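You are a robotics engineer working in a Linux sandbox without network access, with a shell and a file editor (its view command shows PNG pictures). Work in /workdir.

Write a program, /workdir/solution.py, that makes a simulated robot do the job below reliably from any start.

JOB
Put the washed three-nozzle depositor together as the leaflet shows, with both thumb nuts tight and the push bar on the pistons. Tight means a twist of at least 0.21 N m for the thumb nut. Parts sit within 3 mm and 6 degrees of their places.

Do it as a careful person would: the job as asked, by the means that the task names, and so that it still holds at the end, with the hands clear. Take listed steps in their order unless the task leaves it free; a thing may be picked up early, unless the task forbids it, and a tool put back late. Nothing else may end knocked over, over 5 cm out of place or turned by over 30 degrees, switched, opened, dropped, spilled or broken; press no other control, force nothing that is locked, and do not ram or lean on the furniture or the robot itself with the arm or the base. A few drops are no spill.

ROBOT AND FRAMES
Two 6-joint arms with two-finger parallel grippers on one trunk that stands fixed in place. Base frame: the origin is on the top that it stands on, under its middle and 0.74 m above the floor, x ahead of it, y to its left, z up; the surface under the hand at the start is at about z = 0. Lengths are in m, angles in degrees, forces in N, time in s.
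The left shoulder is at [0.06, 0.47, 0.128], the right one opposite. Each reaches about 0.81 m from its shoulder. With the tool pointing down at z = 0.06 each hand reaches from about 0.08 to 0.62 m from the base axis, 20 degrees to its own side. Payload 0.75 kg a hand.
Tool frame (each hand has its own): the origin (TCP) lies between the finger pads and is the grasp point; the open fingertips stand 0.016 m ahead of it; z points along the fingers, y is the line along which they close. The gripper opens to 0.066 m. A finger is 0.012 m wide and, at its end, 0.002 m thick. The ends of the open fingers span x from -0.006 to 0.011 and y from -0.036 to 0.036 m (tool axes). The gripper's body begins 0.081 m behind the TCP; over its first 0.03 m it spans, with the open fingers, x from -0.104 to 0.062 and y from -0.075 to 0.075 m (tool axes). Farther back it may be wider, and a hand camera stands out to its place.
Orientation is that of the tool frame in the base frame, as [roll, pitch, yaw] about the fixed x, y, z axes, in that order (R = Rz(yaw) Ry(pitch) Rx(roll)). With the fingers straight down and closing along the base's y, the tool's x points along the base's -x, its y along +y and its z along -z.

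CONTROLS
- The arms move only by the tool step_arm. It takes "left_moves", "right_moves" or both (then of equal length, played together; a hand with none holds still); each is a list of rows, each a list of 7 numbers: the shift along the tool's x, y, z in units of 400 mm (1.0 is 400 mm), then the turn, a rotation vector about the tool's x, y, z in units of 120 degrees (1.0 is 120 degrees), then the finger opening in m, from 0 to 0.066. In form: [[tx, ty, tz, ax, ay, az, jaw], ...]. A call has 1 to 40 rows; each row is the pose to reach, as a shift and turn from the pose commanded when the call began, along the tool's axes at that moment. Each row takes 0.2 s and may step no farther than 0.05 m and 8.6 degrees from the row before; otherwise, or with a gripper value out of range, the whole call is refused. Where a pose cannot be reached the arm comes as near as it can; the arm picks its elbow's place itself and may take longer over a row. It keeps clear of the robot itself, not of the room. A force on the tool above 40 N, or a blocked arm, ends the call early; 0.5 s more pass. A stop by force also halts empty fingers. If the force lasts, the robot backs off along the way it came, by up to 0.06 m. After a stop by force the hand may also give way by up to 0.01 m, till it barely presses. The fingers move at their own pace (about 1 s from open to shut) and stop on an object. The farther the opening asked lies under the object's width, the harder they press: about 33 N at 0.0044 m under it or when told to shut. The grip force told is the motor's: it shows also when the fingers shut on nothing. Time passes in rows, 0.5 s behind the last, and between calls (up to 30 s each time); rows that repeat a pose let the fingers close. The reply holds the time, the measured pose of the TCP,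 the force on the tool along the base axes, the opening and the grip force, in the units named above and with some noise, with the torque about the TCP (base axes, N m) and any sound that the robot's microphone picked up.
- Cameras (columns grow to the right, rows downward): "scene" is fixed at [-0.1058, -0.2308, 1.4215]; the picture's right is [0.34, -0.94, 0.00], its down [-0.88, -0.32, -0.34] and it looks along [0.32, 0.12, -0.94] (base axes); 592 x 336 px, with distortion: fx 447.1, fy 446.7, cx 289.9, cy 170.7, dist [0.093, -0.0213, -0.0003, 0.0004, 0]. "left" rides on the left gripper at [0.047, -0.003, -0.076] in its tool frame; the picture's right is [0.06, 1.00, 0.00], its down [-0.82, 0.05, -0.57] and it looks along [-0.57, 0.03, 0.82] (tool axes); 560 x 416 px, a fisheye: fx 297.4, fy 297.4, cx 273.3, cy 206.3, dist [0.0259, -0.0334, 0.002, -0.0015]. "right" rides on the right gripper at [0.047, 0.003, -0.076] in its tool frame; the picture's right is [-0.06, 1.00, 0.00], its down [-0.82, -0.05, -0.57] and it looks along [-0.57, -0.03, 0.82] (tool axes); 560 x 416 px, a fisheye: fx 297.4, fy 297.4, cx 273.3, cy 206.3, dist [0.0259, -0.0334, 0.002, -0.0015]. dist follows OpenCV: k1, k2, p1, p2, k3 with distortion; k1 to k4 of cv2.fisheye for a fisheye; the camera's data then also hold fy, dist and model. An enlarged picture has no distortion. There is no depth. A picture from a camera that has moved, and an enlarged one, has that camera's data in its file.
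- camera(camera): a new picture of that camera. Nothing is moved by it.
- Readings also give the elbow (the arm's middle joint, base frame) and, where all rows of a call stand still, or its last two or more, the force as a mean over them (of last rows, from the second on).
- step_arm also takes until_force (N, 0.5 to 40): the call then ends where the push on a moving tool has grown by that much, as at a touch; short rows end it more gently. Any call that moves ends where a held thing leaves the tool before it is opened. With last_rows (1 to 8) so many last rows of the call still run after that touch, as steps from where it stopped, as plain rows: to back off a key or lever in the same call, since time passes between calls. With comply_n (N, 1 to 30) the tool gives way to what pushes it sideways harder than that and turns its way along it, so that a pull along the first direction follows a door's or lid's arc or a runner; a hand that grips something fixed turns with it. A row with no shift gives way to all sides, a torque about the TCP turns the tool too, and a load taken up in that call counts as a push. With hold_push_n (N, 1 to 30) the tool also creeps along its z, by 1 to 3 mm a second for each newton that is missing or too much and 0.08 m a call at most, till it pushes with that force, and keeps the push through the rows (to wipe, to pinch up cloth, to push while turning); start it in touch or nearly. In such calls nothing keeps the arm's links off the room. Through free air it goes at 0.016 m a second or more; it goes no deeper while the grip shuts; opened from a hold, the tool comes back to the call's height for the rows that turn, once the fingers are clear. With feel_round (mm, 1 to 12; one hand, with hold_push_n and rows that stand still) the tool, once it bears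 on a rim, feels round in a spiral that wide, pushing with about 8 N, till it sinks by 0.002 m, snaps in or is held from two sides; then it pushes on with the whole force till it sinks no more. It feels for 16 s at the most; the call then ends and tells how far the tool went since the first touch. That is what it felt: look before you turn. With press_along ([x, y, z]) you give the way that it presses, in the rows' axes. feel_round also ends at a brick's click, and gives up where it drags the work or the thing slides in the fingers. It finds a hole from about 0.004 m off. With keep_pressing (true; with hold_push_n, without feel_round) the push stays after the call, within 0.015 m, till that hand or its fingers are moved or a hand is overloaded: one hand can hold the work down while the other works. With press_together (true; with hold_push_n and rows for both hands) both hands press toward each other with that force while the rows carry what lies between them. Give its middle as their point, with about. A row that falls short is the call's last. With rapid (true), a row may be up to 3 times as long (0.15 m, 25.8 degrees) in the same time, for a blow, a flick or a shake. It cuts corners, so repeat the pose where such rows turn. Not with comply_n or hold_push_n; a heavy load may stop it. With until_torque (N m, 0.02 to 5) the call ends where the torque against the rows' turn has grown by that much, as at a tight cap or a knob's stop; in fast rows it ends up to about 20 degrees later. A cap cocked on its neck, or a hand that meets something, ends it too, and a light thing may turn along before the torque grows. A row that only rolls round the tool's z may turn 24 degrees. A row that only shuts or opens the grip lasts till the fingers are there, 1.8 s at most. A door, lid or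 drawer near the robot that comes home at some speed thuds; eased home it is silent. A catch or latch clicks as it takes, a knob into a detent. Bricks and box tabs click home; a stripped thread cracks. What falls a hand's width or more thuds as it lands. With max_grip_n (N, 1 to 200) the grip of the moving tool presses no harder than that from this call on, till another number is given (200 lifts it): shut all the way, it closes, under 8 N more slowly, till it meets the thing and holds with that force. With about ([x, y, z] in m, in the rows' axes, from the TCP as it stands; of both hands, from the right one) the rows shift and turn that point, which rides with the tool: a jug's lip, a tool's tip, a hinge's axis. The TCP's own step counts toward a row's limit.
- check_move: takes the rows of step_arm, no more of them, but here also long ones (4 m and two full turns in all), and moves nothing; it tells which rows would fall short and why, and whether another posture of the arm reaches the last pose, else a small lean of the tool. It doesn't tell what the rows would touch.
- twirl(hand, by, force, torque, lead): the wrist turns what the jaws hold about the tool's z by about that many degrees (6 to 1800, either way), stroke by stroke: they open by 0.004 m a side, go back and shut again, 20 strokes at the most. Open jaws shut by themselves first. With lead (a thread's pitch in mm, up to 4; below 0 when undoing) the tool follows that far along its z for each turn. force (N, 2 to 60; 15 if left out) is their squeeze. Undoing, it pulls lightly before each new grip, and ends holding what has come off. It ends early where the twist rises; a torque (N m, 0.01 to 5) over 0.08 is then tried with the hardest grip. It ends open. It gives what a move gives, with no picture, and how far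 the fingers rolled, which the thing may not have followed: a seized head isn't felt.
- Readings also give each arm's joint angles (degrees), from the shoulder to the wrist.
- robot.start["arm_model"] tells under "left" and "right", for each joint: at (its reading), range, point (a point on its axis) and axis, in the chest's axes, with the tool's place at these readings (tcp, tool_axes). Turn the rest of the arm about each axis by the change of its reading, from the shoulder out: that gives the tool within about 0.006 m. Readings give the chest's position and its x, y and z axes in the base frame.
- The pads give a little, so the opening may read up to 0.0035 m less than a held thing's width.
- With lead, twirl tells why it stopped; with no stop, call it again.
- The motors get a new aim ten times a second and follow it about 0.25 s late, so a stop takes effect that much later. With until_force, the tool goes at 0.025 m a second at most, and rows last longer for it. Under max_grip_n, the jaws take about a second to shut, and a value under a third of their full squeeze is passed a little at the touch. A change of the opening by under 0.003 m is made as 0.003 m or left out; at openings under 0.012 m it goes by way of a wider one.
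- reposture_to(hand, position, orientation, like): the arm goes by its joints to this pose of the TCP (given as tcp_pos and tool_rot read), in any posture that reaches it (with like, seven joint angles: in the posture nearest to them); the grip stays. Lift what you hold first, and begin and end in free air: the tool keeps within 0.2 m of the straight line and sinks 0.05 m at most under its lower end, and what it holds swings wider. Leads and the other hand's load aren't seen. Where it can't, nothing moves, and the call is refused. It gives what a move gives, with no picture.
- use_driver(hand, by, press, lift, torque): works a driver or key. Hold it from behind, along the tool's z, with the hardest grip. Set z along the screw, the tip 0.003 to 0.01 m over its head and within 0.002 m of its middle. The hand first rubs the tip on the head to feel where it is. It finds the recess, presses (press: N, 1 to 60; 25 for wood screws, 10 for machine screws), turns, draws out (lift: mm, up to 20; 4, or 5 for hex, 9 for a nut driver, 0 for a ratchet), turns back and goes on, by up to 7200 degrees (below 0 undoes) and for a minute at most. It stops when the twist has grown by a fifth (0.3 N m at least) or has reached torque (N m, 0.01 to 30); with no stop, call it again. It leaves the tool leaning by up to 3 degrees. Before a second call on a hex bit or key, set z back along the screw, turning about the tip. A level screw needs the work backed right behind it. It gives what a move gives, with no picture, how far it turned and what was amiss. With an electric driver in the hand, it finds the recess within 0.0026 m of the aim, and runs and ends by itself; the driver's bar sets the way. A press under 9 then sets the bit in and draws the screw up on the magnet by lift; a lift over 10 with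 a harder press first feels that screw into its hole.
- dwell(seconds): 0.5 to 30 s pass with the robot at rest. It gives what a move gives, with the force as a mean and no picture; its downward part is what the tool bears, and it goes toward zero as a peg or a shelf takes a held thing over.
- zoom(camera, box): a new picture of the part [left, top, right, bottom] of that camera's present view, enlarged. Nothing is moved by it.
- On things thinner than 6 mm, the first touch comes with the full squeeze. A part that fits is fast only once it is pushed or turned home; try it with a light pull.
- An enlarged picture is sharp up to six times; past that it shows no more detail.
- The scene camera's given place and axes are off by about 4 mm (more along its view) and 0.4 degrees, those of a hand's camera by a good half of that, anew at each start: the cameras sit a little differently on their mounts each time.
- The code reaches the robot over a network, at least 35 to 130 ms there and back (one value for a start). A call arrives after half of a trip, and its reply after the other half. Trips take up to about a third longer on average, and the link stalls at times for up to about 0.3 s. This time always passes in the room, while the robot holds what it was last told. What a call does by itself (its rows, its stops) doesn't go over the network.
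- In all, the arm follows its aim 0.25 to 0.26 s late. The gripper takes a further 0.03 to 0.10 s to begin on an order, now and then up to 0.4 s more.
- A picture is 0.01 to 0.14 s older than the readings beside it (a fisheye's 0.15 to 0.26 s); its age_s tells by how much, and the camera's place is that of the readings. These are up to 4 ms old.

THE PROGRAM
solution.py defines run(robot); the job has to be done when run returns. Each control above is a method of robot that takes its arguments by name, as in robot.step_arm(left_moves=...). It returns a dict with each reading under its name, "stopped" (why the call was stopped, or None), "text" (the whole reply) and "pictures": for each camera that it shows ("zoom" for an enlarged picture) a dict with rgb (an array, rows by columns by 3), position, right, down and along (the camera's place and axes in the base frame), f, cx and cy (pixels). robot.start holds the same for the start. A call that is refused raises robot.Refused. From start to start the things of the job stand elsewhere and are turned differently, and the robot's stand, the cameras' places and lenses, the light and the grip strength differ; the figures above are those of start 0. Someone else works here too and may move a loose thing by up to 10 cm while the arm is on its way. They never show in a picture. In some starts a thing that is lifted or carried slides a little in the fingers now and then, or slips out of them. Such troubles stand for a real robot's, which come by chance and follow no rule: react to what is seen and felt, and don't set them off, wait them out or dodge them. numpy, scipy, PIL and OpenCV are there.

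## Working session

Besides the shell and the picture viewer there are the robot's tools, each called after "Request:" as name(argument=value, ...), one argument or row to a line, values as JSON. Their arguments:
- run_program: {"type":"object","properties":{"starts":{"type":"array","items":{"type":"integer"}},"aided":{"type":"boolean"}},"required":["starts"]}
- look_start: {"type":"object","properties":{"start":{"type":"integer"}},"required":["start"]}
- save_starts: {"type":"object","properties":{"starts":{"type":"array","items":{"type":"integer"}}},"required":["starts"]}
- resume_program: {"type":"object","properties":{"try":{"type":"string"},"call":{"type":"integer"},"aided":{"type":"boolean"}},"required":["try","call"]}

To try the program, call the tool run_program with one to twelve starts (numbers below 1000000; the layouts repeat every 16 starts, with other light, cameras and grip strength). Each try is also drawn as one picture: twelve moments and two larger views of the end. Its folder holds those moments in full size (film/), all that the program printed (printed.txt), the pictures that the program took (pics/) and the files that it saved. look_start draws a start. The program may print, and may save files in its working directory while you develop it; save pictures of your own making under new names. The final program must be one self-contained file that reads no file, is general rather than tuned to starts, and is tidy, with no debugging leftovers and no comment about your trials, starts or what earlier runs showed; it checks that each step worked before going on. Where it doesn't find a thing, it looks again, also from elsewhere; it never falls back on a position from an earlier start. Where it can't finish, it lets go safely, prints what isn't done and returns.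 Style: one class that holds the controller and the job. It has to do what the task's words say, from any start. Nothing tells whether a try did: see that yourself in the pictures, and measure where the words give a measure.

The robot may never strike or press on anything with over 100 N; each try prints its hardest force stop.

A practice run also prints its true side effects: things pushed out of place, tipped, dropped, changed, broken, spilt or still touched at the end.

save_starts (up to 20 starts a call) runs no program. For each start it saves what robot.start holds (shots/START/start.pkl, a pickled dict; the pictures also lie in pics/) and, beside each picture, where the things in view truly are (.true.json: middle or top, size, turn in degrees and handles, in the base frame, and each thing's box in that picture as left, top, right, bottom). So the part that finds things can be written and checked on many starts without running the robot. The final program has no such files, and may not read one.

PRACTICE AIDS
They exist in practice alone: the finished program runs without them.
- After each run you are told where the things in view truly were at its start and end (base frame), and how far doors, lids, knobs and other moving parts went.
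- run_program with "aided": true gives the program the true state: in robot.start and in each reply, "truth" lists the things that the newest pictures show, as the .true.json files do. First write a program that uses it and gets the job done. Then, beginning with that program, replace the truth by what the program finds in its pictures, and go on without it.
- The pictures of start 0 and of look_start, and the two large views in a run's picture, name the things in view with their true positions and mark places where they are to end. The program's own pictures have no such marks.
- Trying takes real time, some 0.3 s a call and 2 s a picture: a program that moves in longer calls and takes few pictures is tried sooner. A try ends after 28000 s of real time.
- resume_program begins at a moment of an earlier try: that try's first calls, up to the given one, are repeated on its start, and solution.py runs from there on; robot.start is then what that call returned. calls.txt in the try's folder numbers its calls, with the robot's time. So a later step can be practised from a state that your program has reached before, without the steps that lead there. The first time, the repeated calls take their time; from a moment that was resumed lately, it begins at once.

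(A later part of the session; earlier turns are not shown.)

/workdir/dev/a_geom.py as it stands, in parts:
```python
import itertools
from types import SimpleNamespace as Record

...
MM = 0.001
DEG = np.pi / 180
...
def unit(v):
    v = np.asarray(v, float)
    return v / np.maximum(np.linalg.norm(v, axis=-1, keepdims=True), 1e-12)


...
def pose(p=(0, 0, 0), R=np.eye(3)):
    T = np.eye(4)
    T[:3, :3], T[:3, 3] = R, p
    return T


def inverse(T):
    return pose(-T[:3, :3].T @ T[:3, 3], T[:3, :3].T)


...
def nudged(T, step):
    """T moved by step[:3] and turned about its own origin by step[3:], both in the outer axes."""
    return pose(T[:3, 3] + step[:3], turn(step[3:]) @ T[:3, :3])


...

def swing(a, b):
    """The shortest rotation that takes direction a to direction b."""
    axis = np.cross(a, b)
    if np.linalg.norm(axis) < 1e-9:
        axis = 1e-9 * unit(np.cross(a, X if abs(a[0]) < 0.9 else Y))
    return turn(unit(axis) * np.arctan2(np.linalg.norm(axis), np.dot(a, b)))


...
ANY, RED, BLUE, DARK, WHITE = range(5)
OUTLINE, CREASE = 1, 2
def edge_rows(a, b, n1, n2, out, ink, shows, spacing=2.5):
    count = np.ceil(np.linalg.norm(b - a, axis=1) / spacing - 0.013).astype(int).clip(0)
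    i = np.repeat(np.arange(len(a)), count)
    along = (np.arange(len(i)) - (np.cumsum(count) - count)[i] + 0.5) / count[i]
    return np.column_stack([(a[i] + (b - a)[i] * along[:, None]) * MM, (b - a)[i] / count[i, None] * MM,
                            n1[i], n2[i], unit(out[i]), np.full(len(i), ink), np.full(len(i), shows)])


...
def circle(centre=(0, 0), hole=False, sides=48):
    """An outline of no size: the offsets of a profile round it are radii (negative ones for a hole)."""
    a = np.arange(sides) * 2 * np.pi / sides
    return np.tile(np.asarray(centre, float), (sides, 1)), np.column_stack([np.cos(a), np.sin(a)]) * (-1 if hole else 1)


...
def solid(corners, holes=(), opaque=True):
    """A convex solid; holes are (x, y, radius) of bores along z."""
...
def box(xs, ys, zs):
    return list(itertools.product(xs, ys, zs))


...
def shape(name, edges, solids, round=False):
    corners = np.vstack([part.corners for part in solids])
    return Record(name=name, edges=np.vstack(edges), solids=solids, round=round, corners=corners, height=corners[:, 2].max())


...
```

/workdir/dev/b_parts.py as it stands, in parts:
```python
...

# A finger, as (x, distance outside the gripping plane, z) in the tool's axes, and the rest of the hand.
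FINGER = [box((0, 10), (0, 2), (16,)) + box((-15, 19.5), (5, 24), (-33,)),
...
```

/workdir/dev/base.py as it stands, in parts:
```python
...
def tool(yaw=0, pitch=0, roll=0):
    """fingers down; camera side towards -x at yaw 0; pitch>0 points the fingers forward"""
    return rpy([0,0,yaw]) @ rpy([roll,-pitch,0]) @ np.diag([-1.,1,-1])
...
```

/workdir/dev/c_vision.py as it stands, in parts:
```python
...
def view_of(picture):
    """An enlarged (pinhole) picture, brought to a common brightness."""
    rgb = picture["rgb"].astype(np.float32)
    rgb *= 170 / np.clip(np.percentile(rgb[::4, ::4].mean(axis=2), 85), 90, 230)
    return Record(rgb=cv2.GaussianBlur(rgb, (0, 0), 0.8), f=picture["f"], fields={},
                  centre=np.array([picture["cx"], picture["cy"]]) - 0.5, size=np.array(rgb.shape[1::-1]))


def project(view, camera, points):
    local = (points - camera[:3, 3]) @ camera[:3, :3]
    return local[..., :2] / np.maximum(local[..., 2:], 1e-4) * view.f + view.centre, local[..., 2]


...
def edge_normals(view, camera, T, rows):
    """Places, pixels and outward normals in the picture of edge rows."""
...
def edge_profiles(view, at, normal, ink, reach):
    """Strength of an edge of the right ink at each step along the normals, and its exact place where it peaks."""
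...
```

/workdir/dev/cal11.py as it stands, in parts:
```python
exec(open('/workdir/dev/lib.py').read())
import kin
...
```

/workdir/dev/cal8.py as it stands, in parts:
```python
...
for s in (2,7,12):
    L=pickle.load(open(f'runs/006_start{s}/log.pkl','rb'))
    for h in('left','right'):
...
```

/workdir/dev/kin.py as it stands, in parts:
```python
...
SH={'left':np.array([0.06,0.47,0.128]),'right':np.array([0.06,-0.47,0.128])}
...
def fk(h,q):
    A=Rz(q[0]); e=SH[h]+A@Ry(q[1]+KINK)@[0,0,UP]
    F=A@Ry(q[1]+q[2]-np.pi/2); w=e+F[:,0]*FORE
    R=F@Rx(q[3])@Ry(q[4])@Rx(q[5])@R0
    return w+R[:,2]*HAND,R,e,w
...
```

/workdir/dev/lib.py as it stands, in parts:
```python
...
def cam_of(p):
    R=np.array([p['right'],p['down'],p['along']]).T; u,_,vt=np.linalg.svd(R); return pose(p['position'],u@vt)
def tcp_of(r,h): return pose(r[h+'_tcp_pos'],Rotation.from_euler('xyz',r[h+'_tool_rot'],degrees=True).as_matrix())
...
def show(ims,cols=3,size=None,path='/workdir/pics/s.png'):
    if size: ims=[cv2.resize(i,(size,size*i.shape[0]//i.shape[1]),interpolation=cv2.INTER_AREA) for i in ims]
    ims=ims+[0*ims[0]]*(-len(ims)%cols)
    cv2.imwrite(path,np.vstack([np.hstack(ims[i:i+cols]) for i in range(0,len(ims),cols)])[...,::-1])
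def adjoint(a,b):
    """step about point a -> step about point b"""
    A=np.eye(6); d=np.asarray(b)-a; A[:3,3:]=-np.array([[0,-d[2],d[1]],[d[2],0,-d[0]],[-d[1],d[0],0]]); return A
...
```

```bash
cd /workdir
python3 - <<'E'
import json,numpy as np
for s in range(16):
    for c in ['scene','left','right']:
        t=[t for t in json.load(open(f'shots/{s}/pics/000_{c}.true.json'))['things'] if 'frame' in t['name']]
        if t: break
    t=t[0]; c=np.array(t['centre'][:2]); a=np.radians(t['yaw']); u=np.array([np.cos(a),np.sin(a)])*.1023
    d=lambda p:(round(float(np.linalg.norm(p-[.06,.47])),3),round(float(np.linalg.norm(p-[.06,-.47])),3))
    print(s,c,round(t['yaw'])%180,'centre',d(c),'studs',d(c+u),d(c-u),'mast',round(min(np.linalg.norm(c+u),np.linalg.norm(c-u)),3))
E
cat > dev/fing2.py <<'E'
exec(open('/workdir/dev/lib.py').read())
from scipy.optimize import least_squares
# finger lines: near-outer edge A->C, tip edge A2->B, far-inner edge B->D
def lines(x,w,side):
    A=np.array([x[0],x[1],x[2]]);C=np.array([x[3],x[4],-25]);A2=np.array([x[5],x[6],x[7]]);B=np.array([x[8],x[9],x[10]]);D=np.array([x[11],x[12],-45])
    out=[]
    for a,b,n,o in((A,C,14,(1,1,1)),(A2,B,5,(0,-1,1)),(B,D,20,(-1,-1,0))):
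        t=np.linspace(.12,.88,n)[:,None]; P=a+(b-a)*t; P[:,1]+=w/2; P[:,1]*=side
        r=np.zeros((n,17)); r[:,:3]=P*MM; r[:,3:6]=(b-a)*[1,side,1]*MM/n; r[:,12:15]=unit(np.array(o)*[1,side,1]); r[:,15]=DARK; out.append(r)
    return np.vstack(out)
x=np.array([8.1,1,16,16.5,20,8.1,0,16,-1.5,0,16,-21.5,7.5]); x0=x.copy()
V=[]; mounts={(2,'left'):(-1.9,.5,0),(2,'right'):(.4,0,0),(7,'left'):(-1,1.2,0),(7,'right'):(-4.6,-2.3,0),(12,'left'):(-.5,-.8,0),(12,'right'):(-4,.8,0)}
keys=list(mounts); m=np.array([np.r_[mounts[k],0,0,0] for k in keys],float); m0=m.copy()
for k,(s,h) in enumerate(keys):
    L=pickle.load(open(f'runs/006_start{s}/log.pkl','rb'))
    for p in L:
        if p['cam']==h and p['tag'][:3]=='jaw' and p['read'][h+'_width']>.02: V.append((k,view_of(p),inverse(tcp_of(p['read'],h))@cam_of(p),p['read'][h+'_width']*1e3,p))
cam=lambda M,mk:nudged(M,mk*np.r_[[MM]*3,[DEG]*3])
for reach in (12,8,4,3,3):
    obs=[]
    for k,v,M,w,p in V:
        rows=np.vstack([lines(x,w,s) for s in(-1,1)]); P,at,n=edge_normals(v,cam(M,m[k]),np.eye(4),rows)
        st,pl=edge_profiles(v,at,n,rows[:,15].astype(int),reach); st=st*np.exp(-.5*(pl/reach)**2)*(st>.8); j=st.argmax(1); ok=(st.max(1)>.3)&(at>5).all(1)&(at<555).all(1)
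        obs.append((at+n*pl[np.arange(len(j)),j][:,None],n,ok))
    def res(z):
        x=z[:13]; m=z[13:].reshape(-1,6); r=[]
        for (k,v,M,w,p),(u,n,ok) in zip(V,obs):
            at=project(v,cam(M,m[k]),np.vstack([lines(x,w,s) for s in(-1,1)])[:,:3])[0]; r.append((((at-u)*n).sum(1))[ok])
        return np.concatenate(r+[(x-x0)/np.array([2,2,.3,5,5,2,1,.1,2,1,.1,5,5]),((m-m0)/[.7,1,2.2,.25,.25,.25]).ravel()])
    sol=least_squares(res,np.r_[x,m.ravel()],loss='soft_l1',f_scale=.5); x=sol.x[:13]; m=sol.x[13:].reshape(-1,6)
    print(reach,np.median(abs(sol.fun)).round(2),np.mean([o[2].mean() for o in obs]).round(2))
print(x.round(2)); print(m.round(2))
ims=[]
for k,v,M,w,p in (V[1],V[5],V[19]):
    im=p['rgb'].copy(); at=project(v,cam(M,m[k]),np.vstack([lines(x,w,s) for s in(-1,1)])[:,:3])[0]
    for a,b in at: cv2.circle(im,(int(a*16),int(b*16)),20,(0,255,0),-1,cv2.LINE_AA,4)
    ims.append(im[180:])
show(ims,3,450)
E
python3 dev/fing2.py
```

```text
0 [0.243 0.035] 156 centre (0.472, 0.537) studs (0.403, 0.554) (0.551, 0.54) mast 0.168
1 [0.242 0.025] 88 centre (0.481, 0.527) studs (0.576, 0.431) (0.39, 0.625) mast 0.251
2 [0.253 0.025] 104 centre (0.485, 0.531) studs (0.586, 0.452) (0.385, 0.618) mast 0.26
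3 [0.319 0.038] 116 centre (0.504, 0.57) studs (0.606, 0.515) (0.402, 0.637) mast 0.303
4 [ 0.287 -0.005] 174 centre (0.526, 0.517) studs (0.481, 0.492) (0.586, 0.561) mast 0.185
5 [0.277 0.025] 157 centre (0.495, 0.54) studs (0.423, 0.549) (0.576, 0.551) mast 0.194
6 [0.282 0.024] 151 centre (0.498, 0.542) studs (0.585, 0.543) (0.418, 0.56) mast 0.206
7 [0.233 0.014] 6 centre (0.488, 0.514) studs (0.523, 0.566) (0.472, 0.479) mast 0.131
8 [0.339 0.053] 22 centre (0.502, 0.593) studs (0.491, 0.518) (0.532, 0.674) mast 0.245
9 [0.235 0.048] 164 centre (0.457, 0.547) studs (0.401, 0.552) (0.527, 0.561) mast 0.156
10 [0.242 0.029] 34 centre (0.477, 0.531) studs (0.467, 0.617) (0.508, 0.452) mast 0.16
11 [0.227 0.029] 153 centre (0.472, 0.526) studs (0.552, 0.521) (0.402, 0.551) mast 0.155
12 [0.226 0.046] 173 centre (0.455, 0.542) studs (0.417, 0.532) (0.512, 0.57) mast 0.138
13 [0.339 0.049] 8 centre (0.505, 0.589) studs (0.47, 0.535) (0.557, 0.655) mast 0.24
14 [0.287 0.036] 11 centre (0.49, 0.555) studs (0.471, 0.503) (0.528, 0.619) mast 0.187
15 [0.325 0.023] 162 centre (0.52, 0.56) studs (0.6, 0.587) (0.448, 0.551) mast 0.234
12 0.19 0.79
8 0.16 0.8
4 0.15 0.79
3 0.15 0.79
3 0.15 0.79
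[  8.55   2.23  16.01  16.33  21.51   8.1   -0.04  16.    -1.28  -0.07  15.99 -23.6    6.24]
[[-1.17 -0.1   0.35 -0.13 -0.29 -0.3 ]
 [ 0.71  0.41  0.13 -0.26  0.06 -0.33]
 [-2.76  0.44  0.62 -0.12 -0.14 -0.18]
 [-5.07 -2.62  2.06  0.06  0.1  -0.14]
 [ 0.55 -1.08  0.93 -0.11  0.27 -0.29]
 [-4.57  0.29  0.56  0.44 -0.03 -0.13]]
```

View /workdir/pics/s.png

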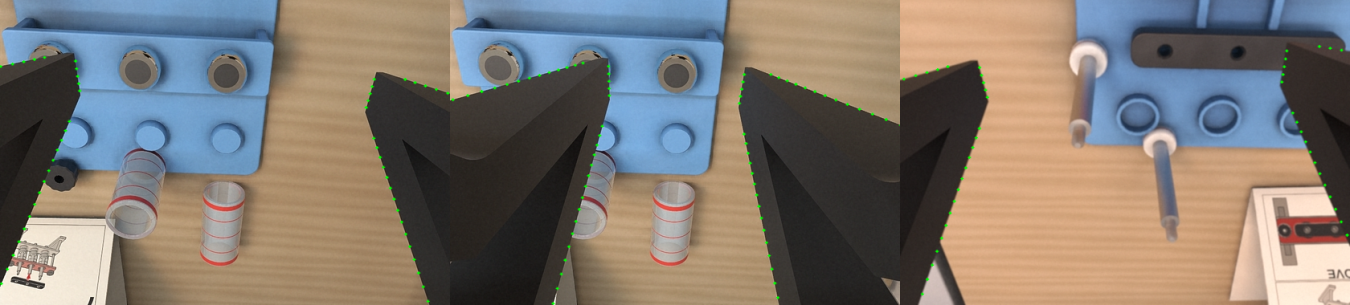

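```bash
cd /workdir; python3 - <<'E'
s=open('dev/b_parts.py').read()
s=s[:s.index('# A finger, as')]+'''# The hand, in the tool's axes. A finger's y is counted from its gripping plane.
TIP, PAD_MIDDLE, WIDE_OPEN = 16.0, 3.4, 66.0
FINGER = [box((-1.3, 8.3), (0, 2.2), (TIP,)) + box((-19, 18), (5, 25), (-33,)),
          box((-19, 18), (5, 25), (-33,)) + box((-24, 29), (6, 26), (-46, -58)) + box((-20, 20), (8, 42), (-81,))]
FINGER_OUTLINE = [((8.55, 2.23, TIP), (16.33, 21.51, -25), (1, 1, 1)), ((8.1, 0, TIP), (-1.3, 0, TIP), (0, -1, 1)),
                  ((-1.3, 0, TIP), (-23.6, 6.24, -45), (-1, -1, 0))]


@functools.lru_cache(maxsize=64)
def hand_shape(opening):
    """What a hand's camera sees of its own hand at an opening in mm."""
    edges, solids = [], [solid(box((-22, 22), (-75, 75), (-115, -71)))]
    for side in (-1, 1):
        solids += [solid((np.array(piece) + Y * opening / 2) * (1, side, 1)) for piece in FINGER]
        a, b, out = np.array(FINGER_OUTLINE).transpose(1, 0, 2)
        a, b = (a + 0.1 * (b - a) + Y * opening / 2) * (1, side, 1), (b - 0.1 * (b - a) + Y * opening / 2) * (1, side, 1)
        out = out * (1, side, 1)
        edges.append(edge_rows(a, b, out, -out, out, DARK, OUTLINE, 1.0))
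    return shape("hand", edges, solids)


def hand_balls(opening):
    """Balls that fill the hand: rows of x, y, z, radius and the gap that each should keep."""
    balls = [(x, y, -98, 17) for x in (-5, 5) for y in (-39, -13, 13, 39)]
    balls += [(x, 0, -105, 24) for x in (-40, -60, -82)] + [(42, 0, -88, 20)] + [(0, 0, z, 35) for z in (-140, -170, -200)]
    for side in (-1, 1):
        balls += [(x, side * (opening / 2 + 26), -90, 16) for x in (-5, 5)]
        for depth in (1.3, 4, 8, 13, 20, 29, 41, 55, 70):
            radius = min(1.1 + 0.185 * depth, 11)
            near = 8.5 + 0.19 * depth if depth < 50 else 30
            balls += [(x, side * (opening / 2 + 0.1 * depth + radius), TIP - depth, radius)
                      for x in np.linspace(max(-1.3 - 0.366 * depth, -24) + radius, near - radius, 3)]
    balls = np.array(balls)
    return np.column_stack([balls, np.interp(TIP - balls[:, 2], (0, 30, 100, 200), (1.5, 2.5, 5, 12))]) * MM
'''
open('dev/b_parts.py','w').write(s)
s=open('dev/a_geom.py').read()
s=s.replace('import itertools\n','import functools\nimport itertools\n')
s=s.replace('''def swing(a, b):''','''def carried(a, b):
    """Takes a body's step about the point a to the same step about the point b."""
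    rates = np.eye(6)
    rates[:3, 3:] = np.cross(np.eye(3), b - a).T
    return rates


def swing(a, b):''')
open('dev/a_geom.py','w').write(s)
E
cat > dev/d_arm.py <<'E'


# ---------------------------------------------------------------- the arms
# Joints: waist, shoulder, elbow, forearm roll, wrist pitch, wrist roll. These functions take arrays of any shape.

UPPER_ARM, FOREARM, WRIST_TO_TOOL, KINK = 0.3059, 0.30, 0.20, 11.31 * DEG
LOWEST = np.array([-150, -95, 23, -168, 12, -170]) * DEG
HIGHEST = np.array([150, 66, 150, 168, 121, 170]) * DEG
TOOL_AXES = np.array([[0.0, 0, 1], [0, 1, 0], [-1, 0, 0]])
DOWN = np.diag([-1.0, 1, -1])
NO_MOVE = np.array([0.04, 0.08, 0.08, 0.1, 0.1, 0.15]) * DEG


def about(axis, angles):
    angles = np.asarray(angles, float)[..., None, None]
    cross = np.cross(np.eye(3), axis)
    return np.eye(3) + np.sin(angles) * cross + (1 - np.cos(angles)) * (cross @ cross)


def poses(p, R):
    T = np.zeros(np.broadcast_shapes(np.shape(p)[:-1], R.shape[:-2]) + (4, 4))
    T[..., :3, :3], T[..., :3, 3], T[..., 3, 3] = R, p, 1
    return T


def linkage(shoulder, q):
    """The tool's pose, the elbow, the wrist and the joints' axes."""
    waist = about(Z, q[..., 0])
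    elbow = shoulder + (waist @ about(Y, q[..., 1] + KINK))[..., 2] * UPPER_ARM
    forearm = waist @ about(Y, q[..., 1] + q[..., 2] - np.pi / 2) @ about(X, q[..., 3])
    wrist = elbow + forearm[..., 0] * FOREARM
    R = forearm @ about(Y, q[..., 4]) @ about(X, q[..., 5]) @ TOOL_AXES
    axes = np.stack([waist[..., 2], waist[..., 1], waist[..., 1], forearm[..., 0], forearm[..., 1], R[..., 2]], axis=-2)
    return Record(tool=poses(wrist + R[..., 2] * WRIST_TO_TOOL, R), elbow=elbow, wrist=wrist, axes=axes)


def joints_for(shoulder, T):
    """The joints that put the tool at T; beyond its reach the arm comes out straight, which is past its limits."""
    x, y, z = np.moveaxis(T[..., :3, 3] - T[..., :3, 2] * WRIST_TO_TOOL - shoulder, -1, 0)
    bend = np.arccos(np.clip((x * x + y * y + z * z - UPPER_ARM ** 2 - FOREARM ** 2) / (2 * UPPER_ARM * FOREARM), -1, 1))
    waist, elbow = np.arctan2(y, x), bend + KINK
    lean = np.arctan2(np.hypot(x, y), z) - np.arctan2(FOREARM * np.sin(bend), UPPER_ARM + FOREARM * np.cos(bend)) - KINK
    M = about(Y, np.pi / 2 - lean - elbow) @ about(Z, -waist) @ T[..., :3, :3] @ TOOL_AXES.T
    return np.stack([waist, lean, elbow, np.arctan2(M[..., 1, 0], -M[..., 2, 0]), np.arccos(M[..., 0, 0].clip(-1, 1)),
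                     np.arctan2(M[..., 0, 1], M[..., 0, 2])], axis=-1)


def gravity_torques(shoulder, arm):
    """What the arm's weight puts on each joint, in N m."""
    hand = arm.tool[..., :3, 3] - 0.1 * arm.tool[..., :3, 2] - 0.02 * arm.tool[..., :3, 0]
    upper, fore = 0.7 * arm.elbow + 0.3 * shoulder, 0.4 * arm.elbow + 0.6 * arm.wrist
    at_wrist = 0.9 * (hand - arm.wrist)
    at_elbow = 0.9 * (hand - arm.elbow) + 0.75 * (fore - arm.elbow)
    at_shoulder = 0.9 * (hand - shoulder) + 0.75 * (fore - shoulder) + 0.8 * (upper - shoulder)
    moments = np.stack([at_shoulder, at_shoulder, at_elbow, at_wrist, at_wrist, at_wrist], axis=-2)
    return (np.cross(moments, -9.8 * Z) * arm.axes).sum(axis=-1)


def friction_lag(shoulder, q):
    """How far each joint stays behind its command."""
    load = abs(gravity_torques(shoulder, linkage(shoulder, q))[1])
    return np.array([0.1, 0.42 + 0.08 * load, 0.42, 0.18, 0.24, 0.16]) * DEG


def strain(q):
    """A cost for postures near the joints' limits; infinite beyond them."""
    room = np.minimum(q - LOWEST, HIGHEST - q)
    cost = ((1 - room / (np.array([10, 10, 22, 50, 16, 20]) * DEG)).clip(0) ** 2).sum(axis=-1)
    return np.where(room.min(axis=-1) < 0, np.inf, cost + 0.1 * q[..., 3] ** 2 + 0.02 * q[..., 5] ** 2)


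def body_balls(shoulder, q, balls):
    """The balls of a hand, given in its tool's axes, and of its forearm, placed in the world."""
    arm = linkage(shoulder, q)
    centres = balls[:, :3] @ np.swapaxes(arm.tool[..., :3, :3], -1, -2) + arm.tool[..., None, :3, 3]
    along = np.linspace(0.15, 1, 6)[:, None]
    forearm = arm.wrist[..., None, :] * (1 - along) + arm.elbow[..., None, :] * along
    return np.concatenate([centres, forearm], axis=-2), np.vstack([balls[:, 3:], np.tile([0.035, 0.015], (6, 1))])


def gaps(points, T, form, within):
    """Distances from points to a shape, good where they are less than within."""
    local = (points.reshape(-1, 3) - T[:3, 3]) @ T[:3, :3]
    distance = np.full(len(local), 1.0)
    near = np.flatnonzero(((local > form.corners.min(axis=0) - within) & (local < form.corners.max(axis=0) + within)).all(axis=1))
    for part in form.solids if len(near) else ():
        distance[near] = np.minimum(distance[near], (part.planes[:, :3] @ local[near].T + part.planes[:, 3:]).max(axis=0))
    return distance.reshape(points.shape[:-1])
E
python3 - <<'E'
exec(open('/workdir/dev/lib.py').read()); exec(open('/workdir/dev/d_arm.py').read())
import kin
q=np.radians([-50,15,70,10,80,-30]); sh=kin.SH['left']; a=linkage(sh,q); p,R,e,w=kin.fk('left',q)
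print(abs(a.tool-pose(p,R)).max(), (joints_for(sh,a.tool)-q).round(6), gravity_torques(sh,a).round(2), abs(carried(X,Y+Z)-adjoint(X,Y+Z)).max())
Q=np.tile(q,(5,4,1)); print(joints_for(sh,linkage(sh,Q).tool).shape, strain(Q).shape, body_balls(sh,Q,hand_balls(66))[0].shape, len(hand_shape(66).edges))
E
```

```text
0.0 [-0. -0.  0.  0.  0. -0.] [ 0.    7.26  4.33 -0.23  0.37  0.  ] 0.0
(5, 4, 6) (5, 4) (5, 4, 79, 3) 196
```

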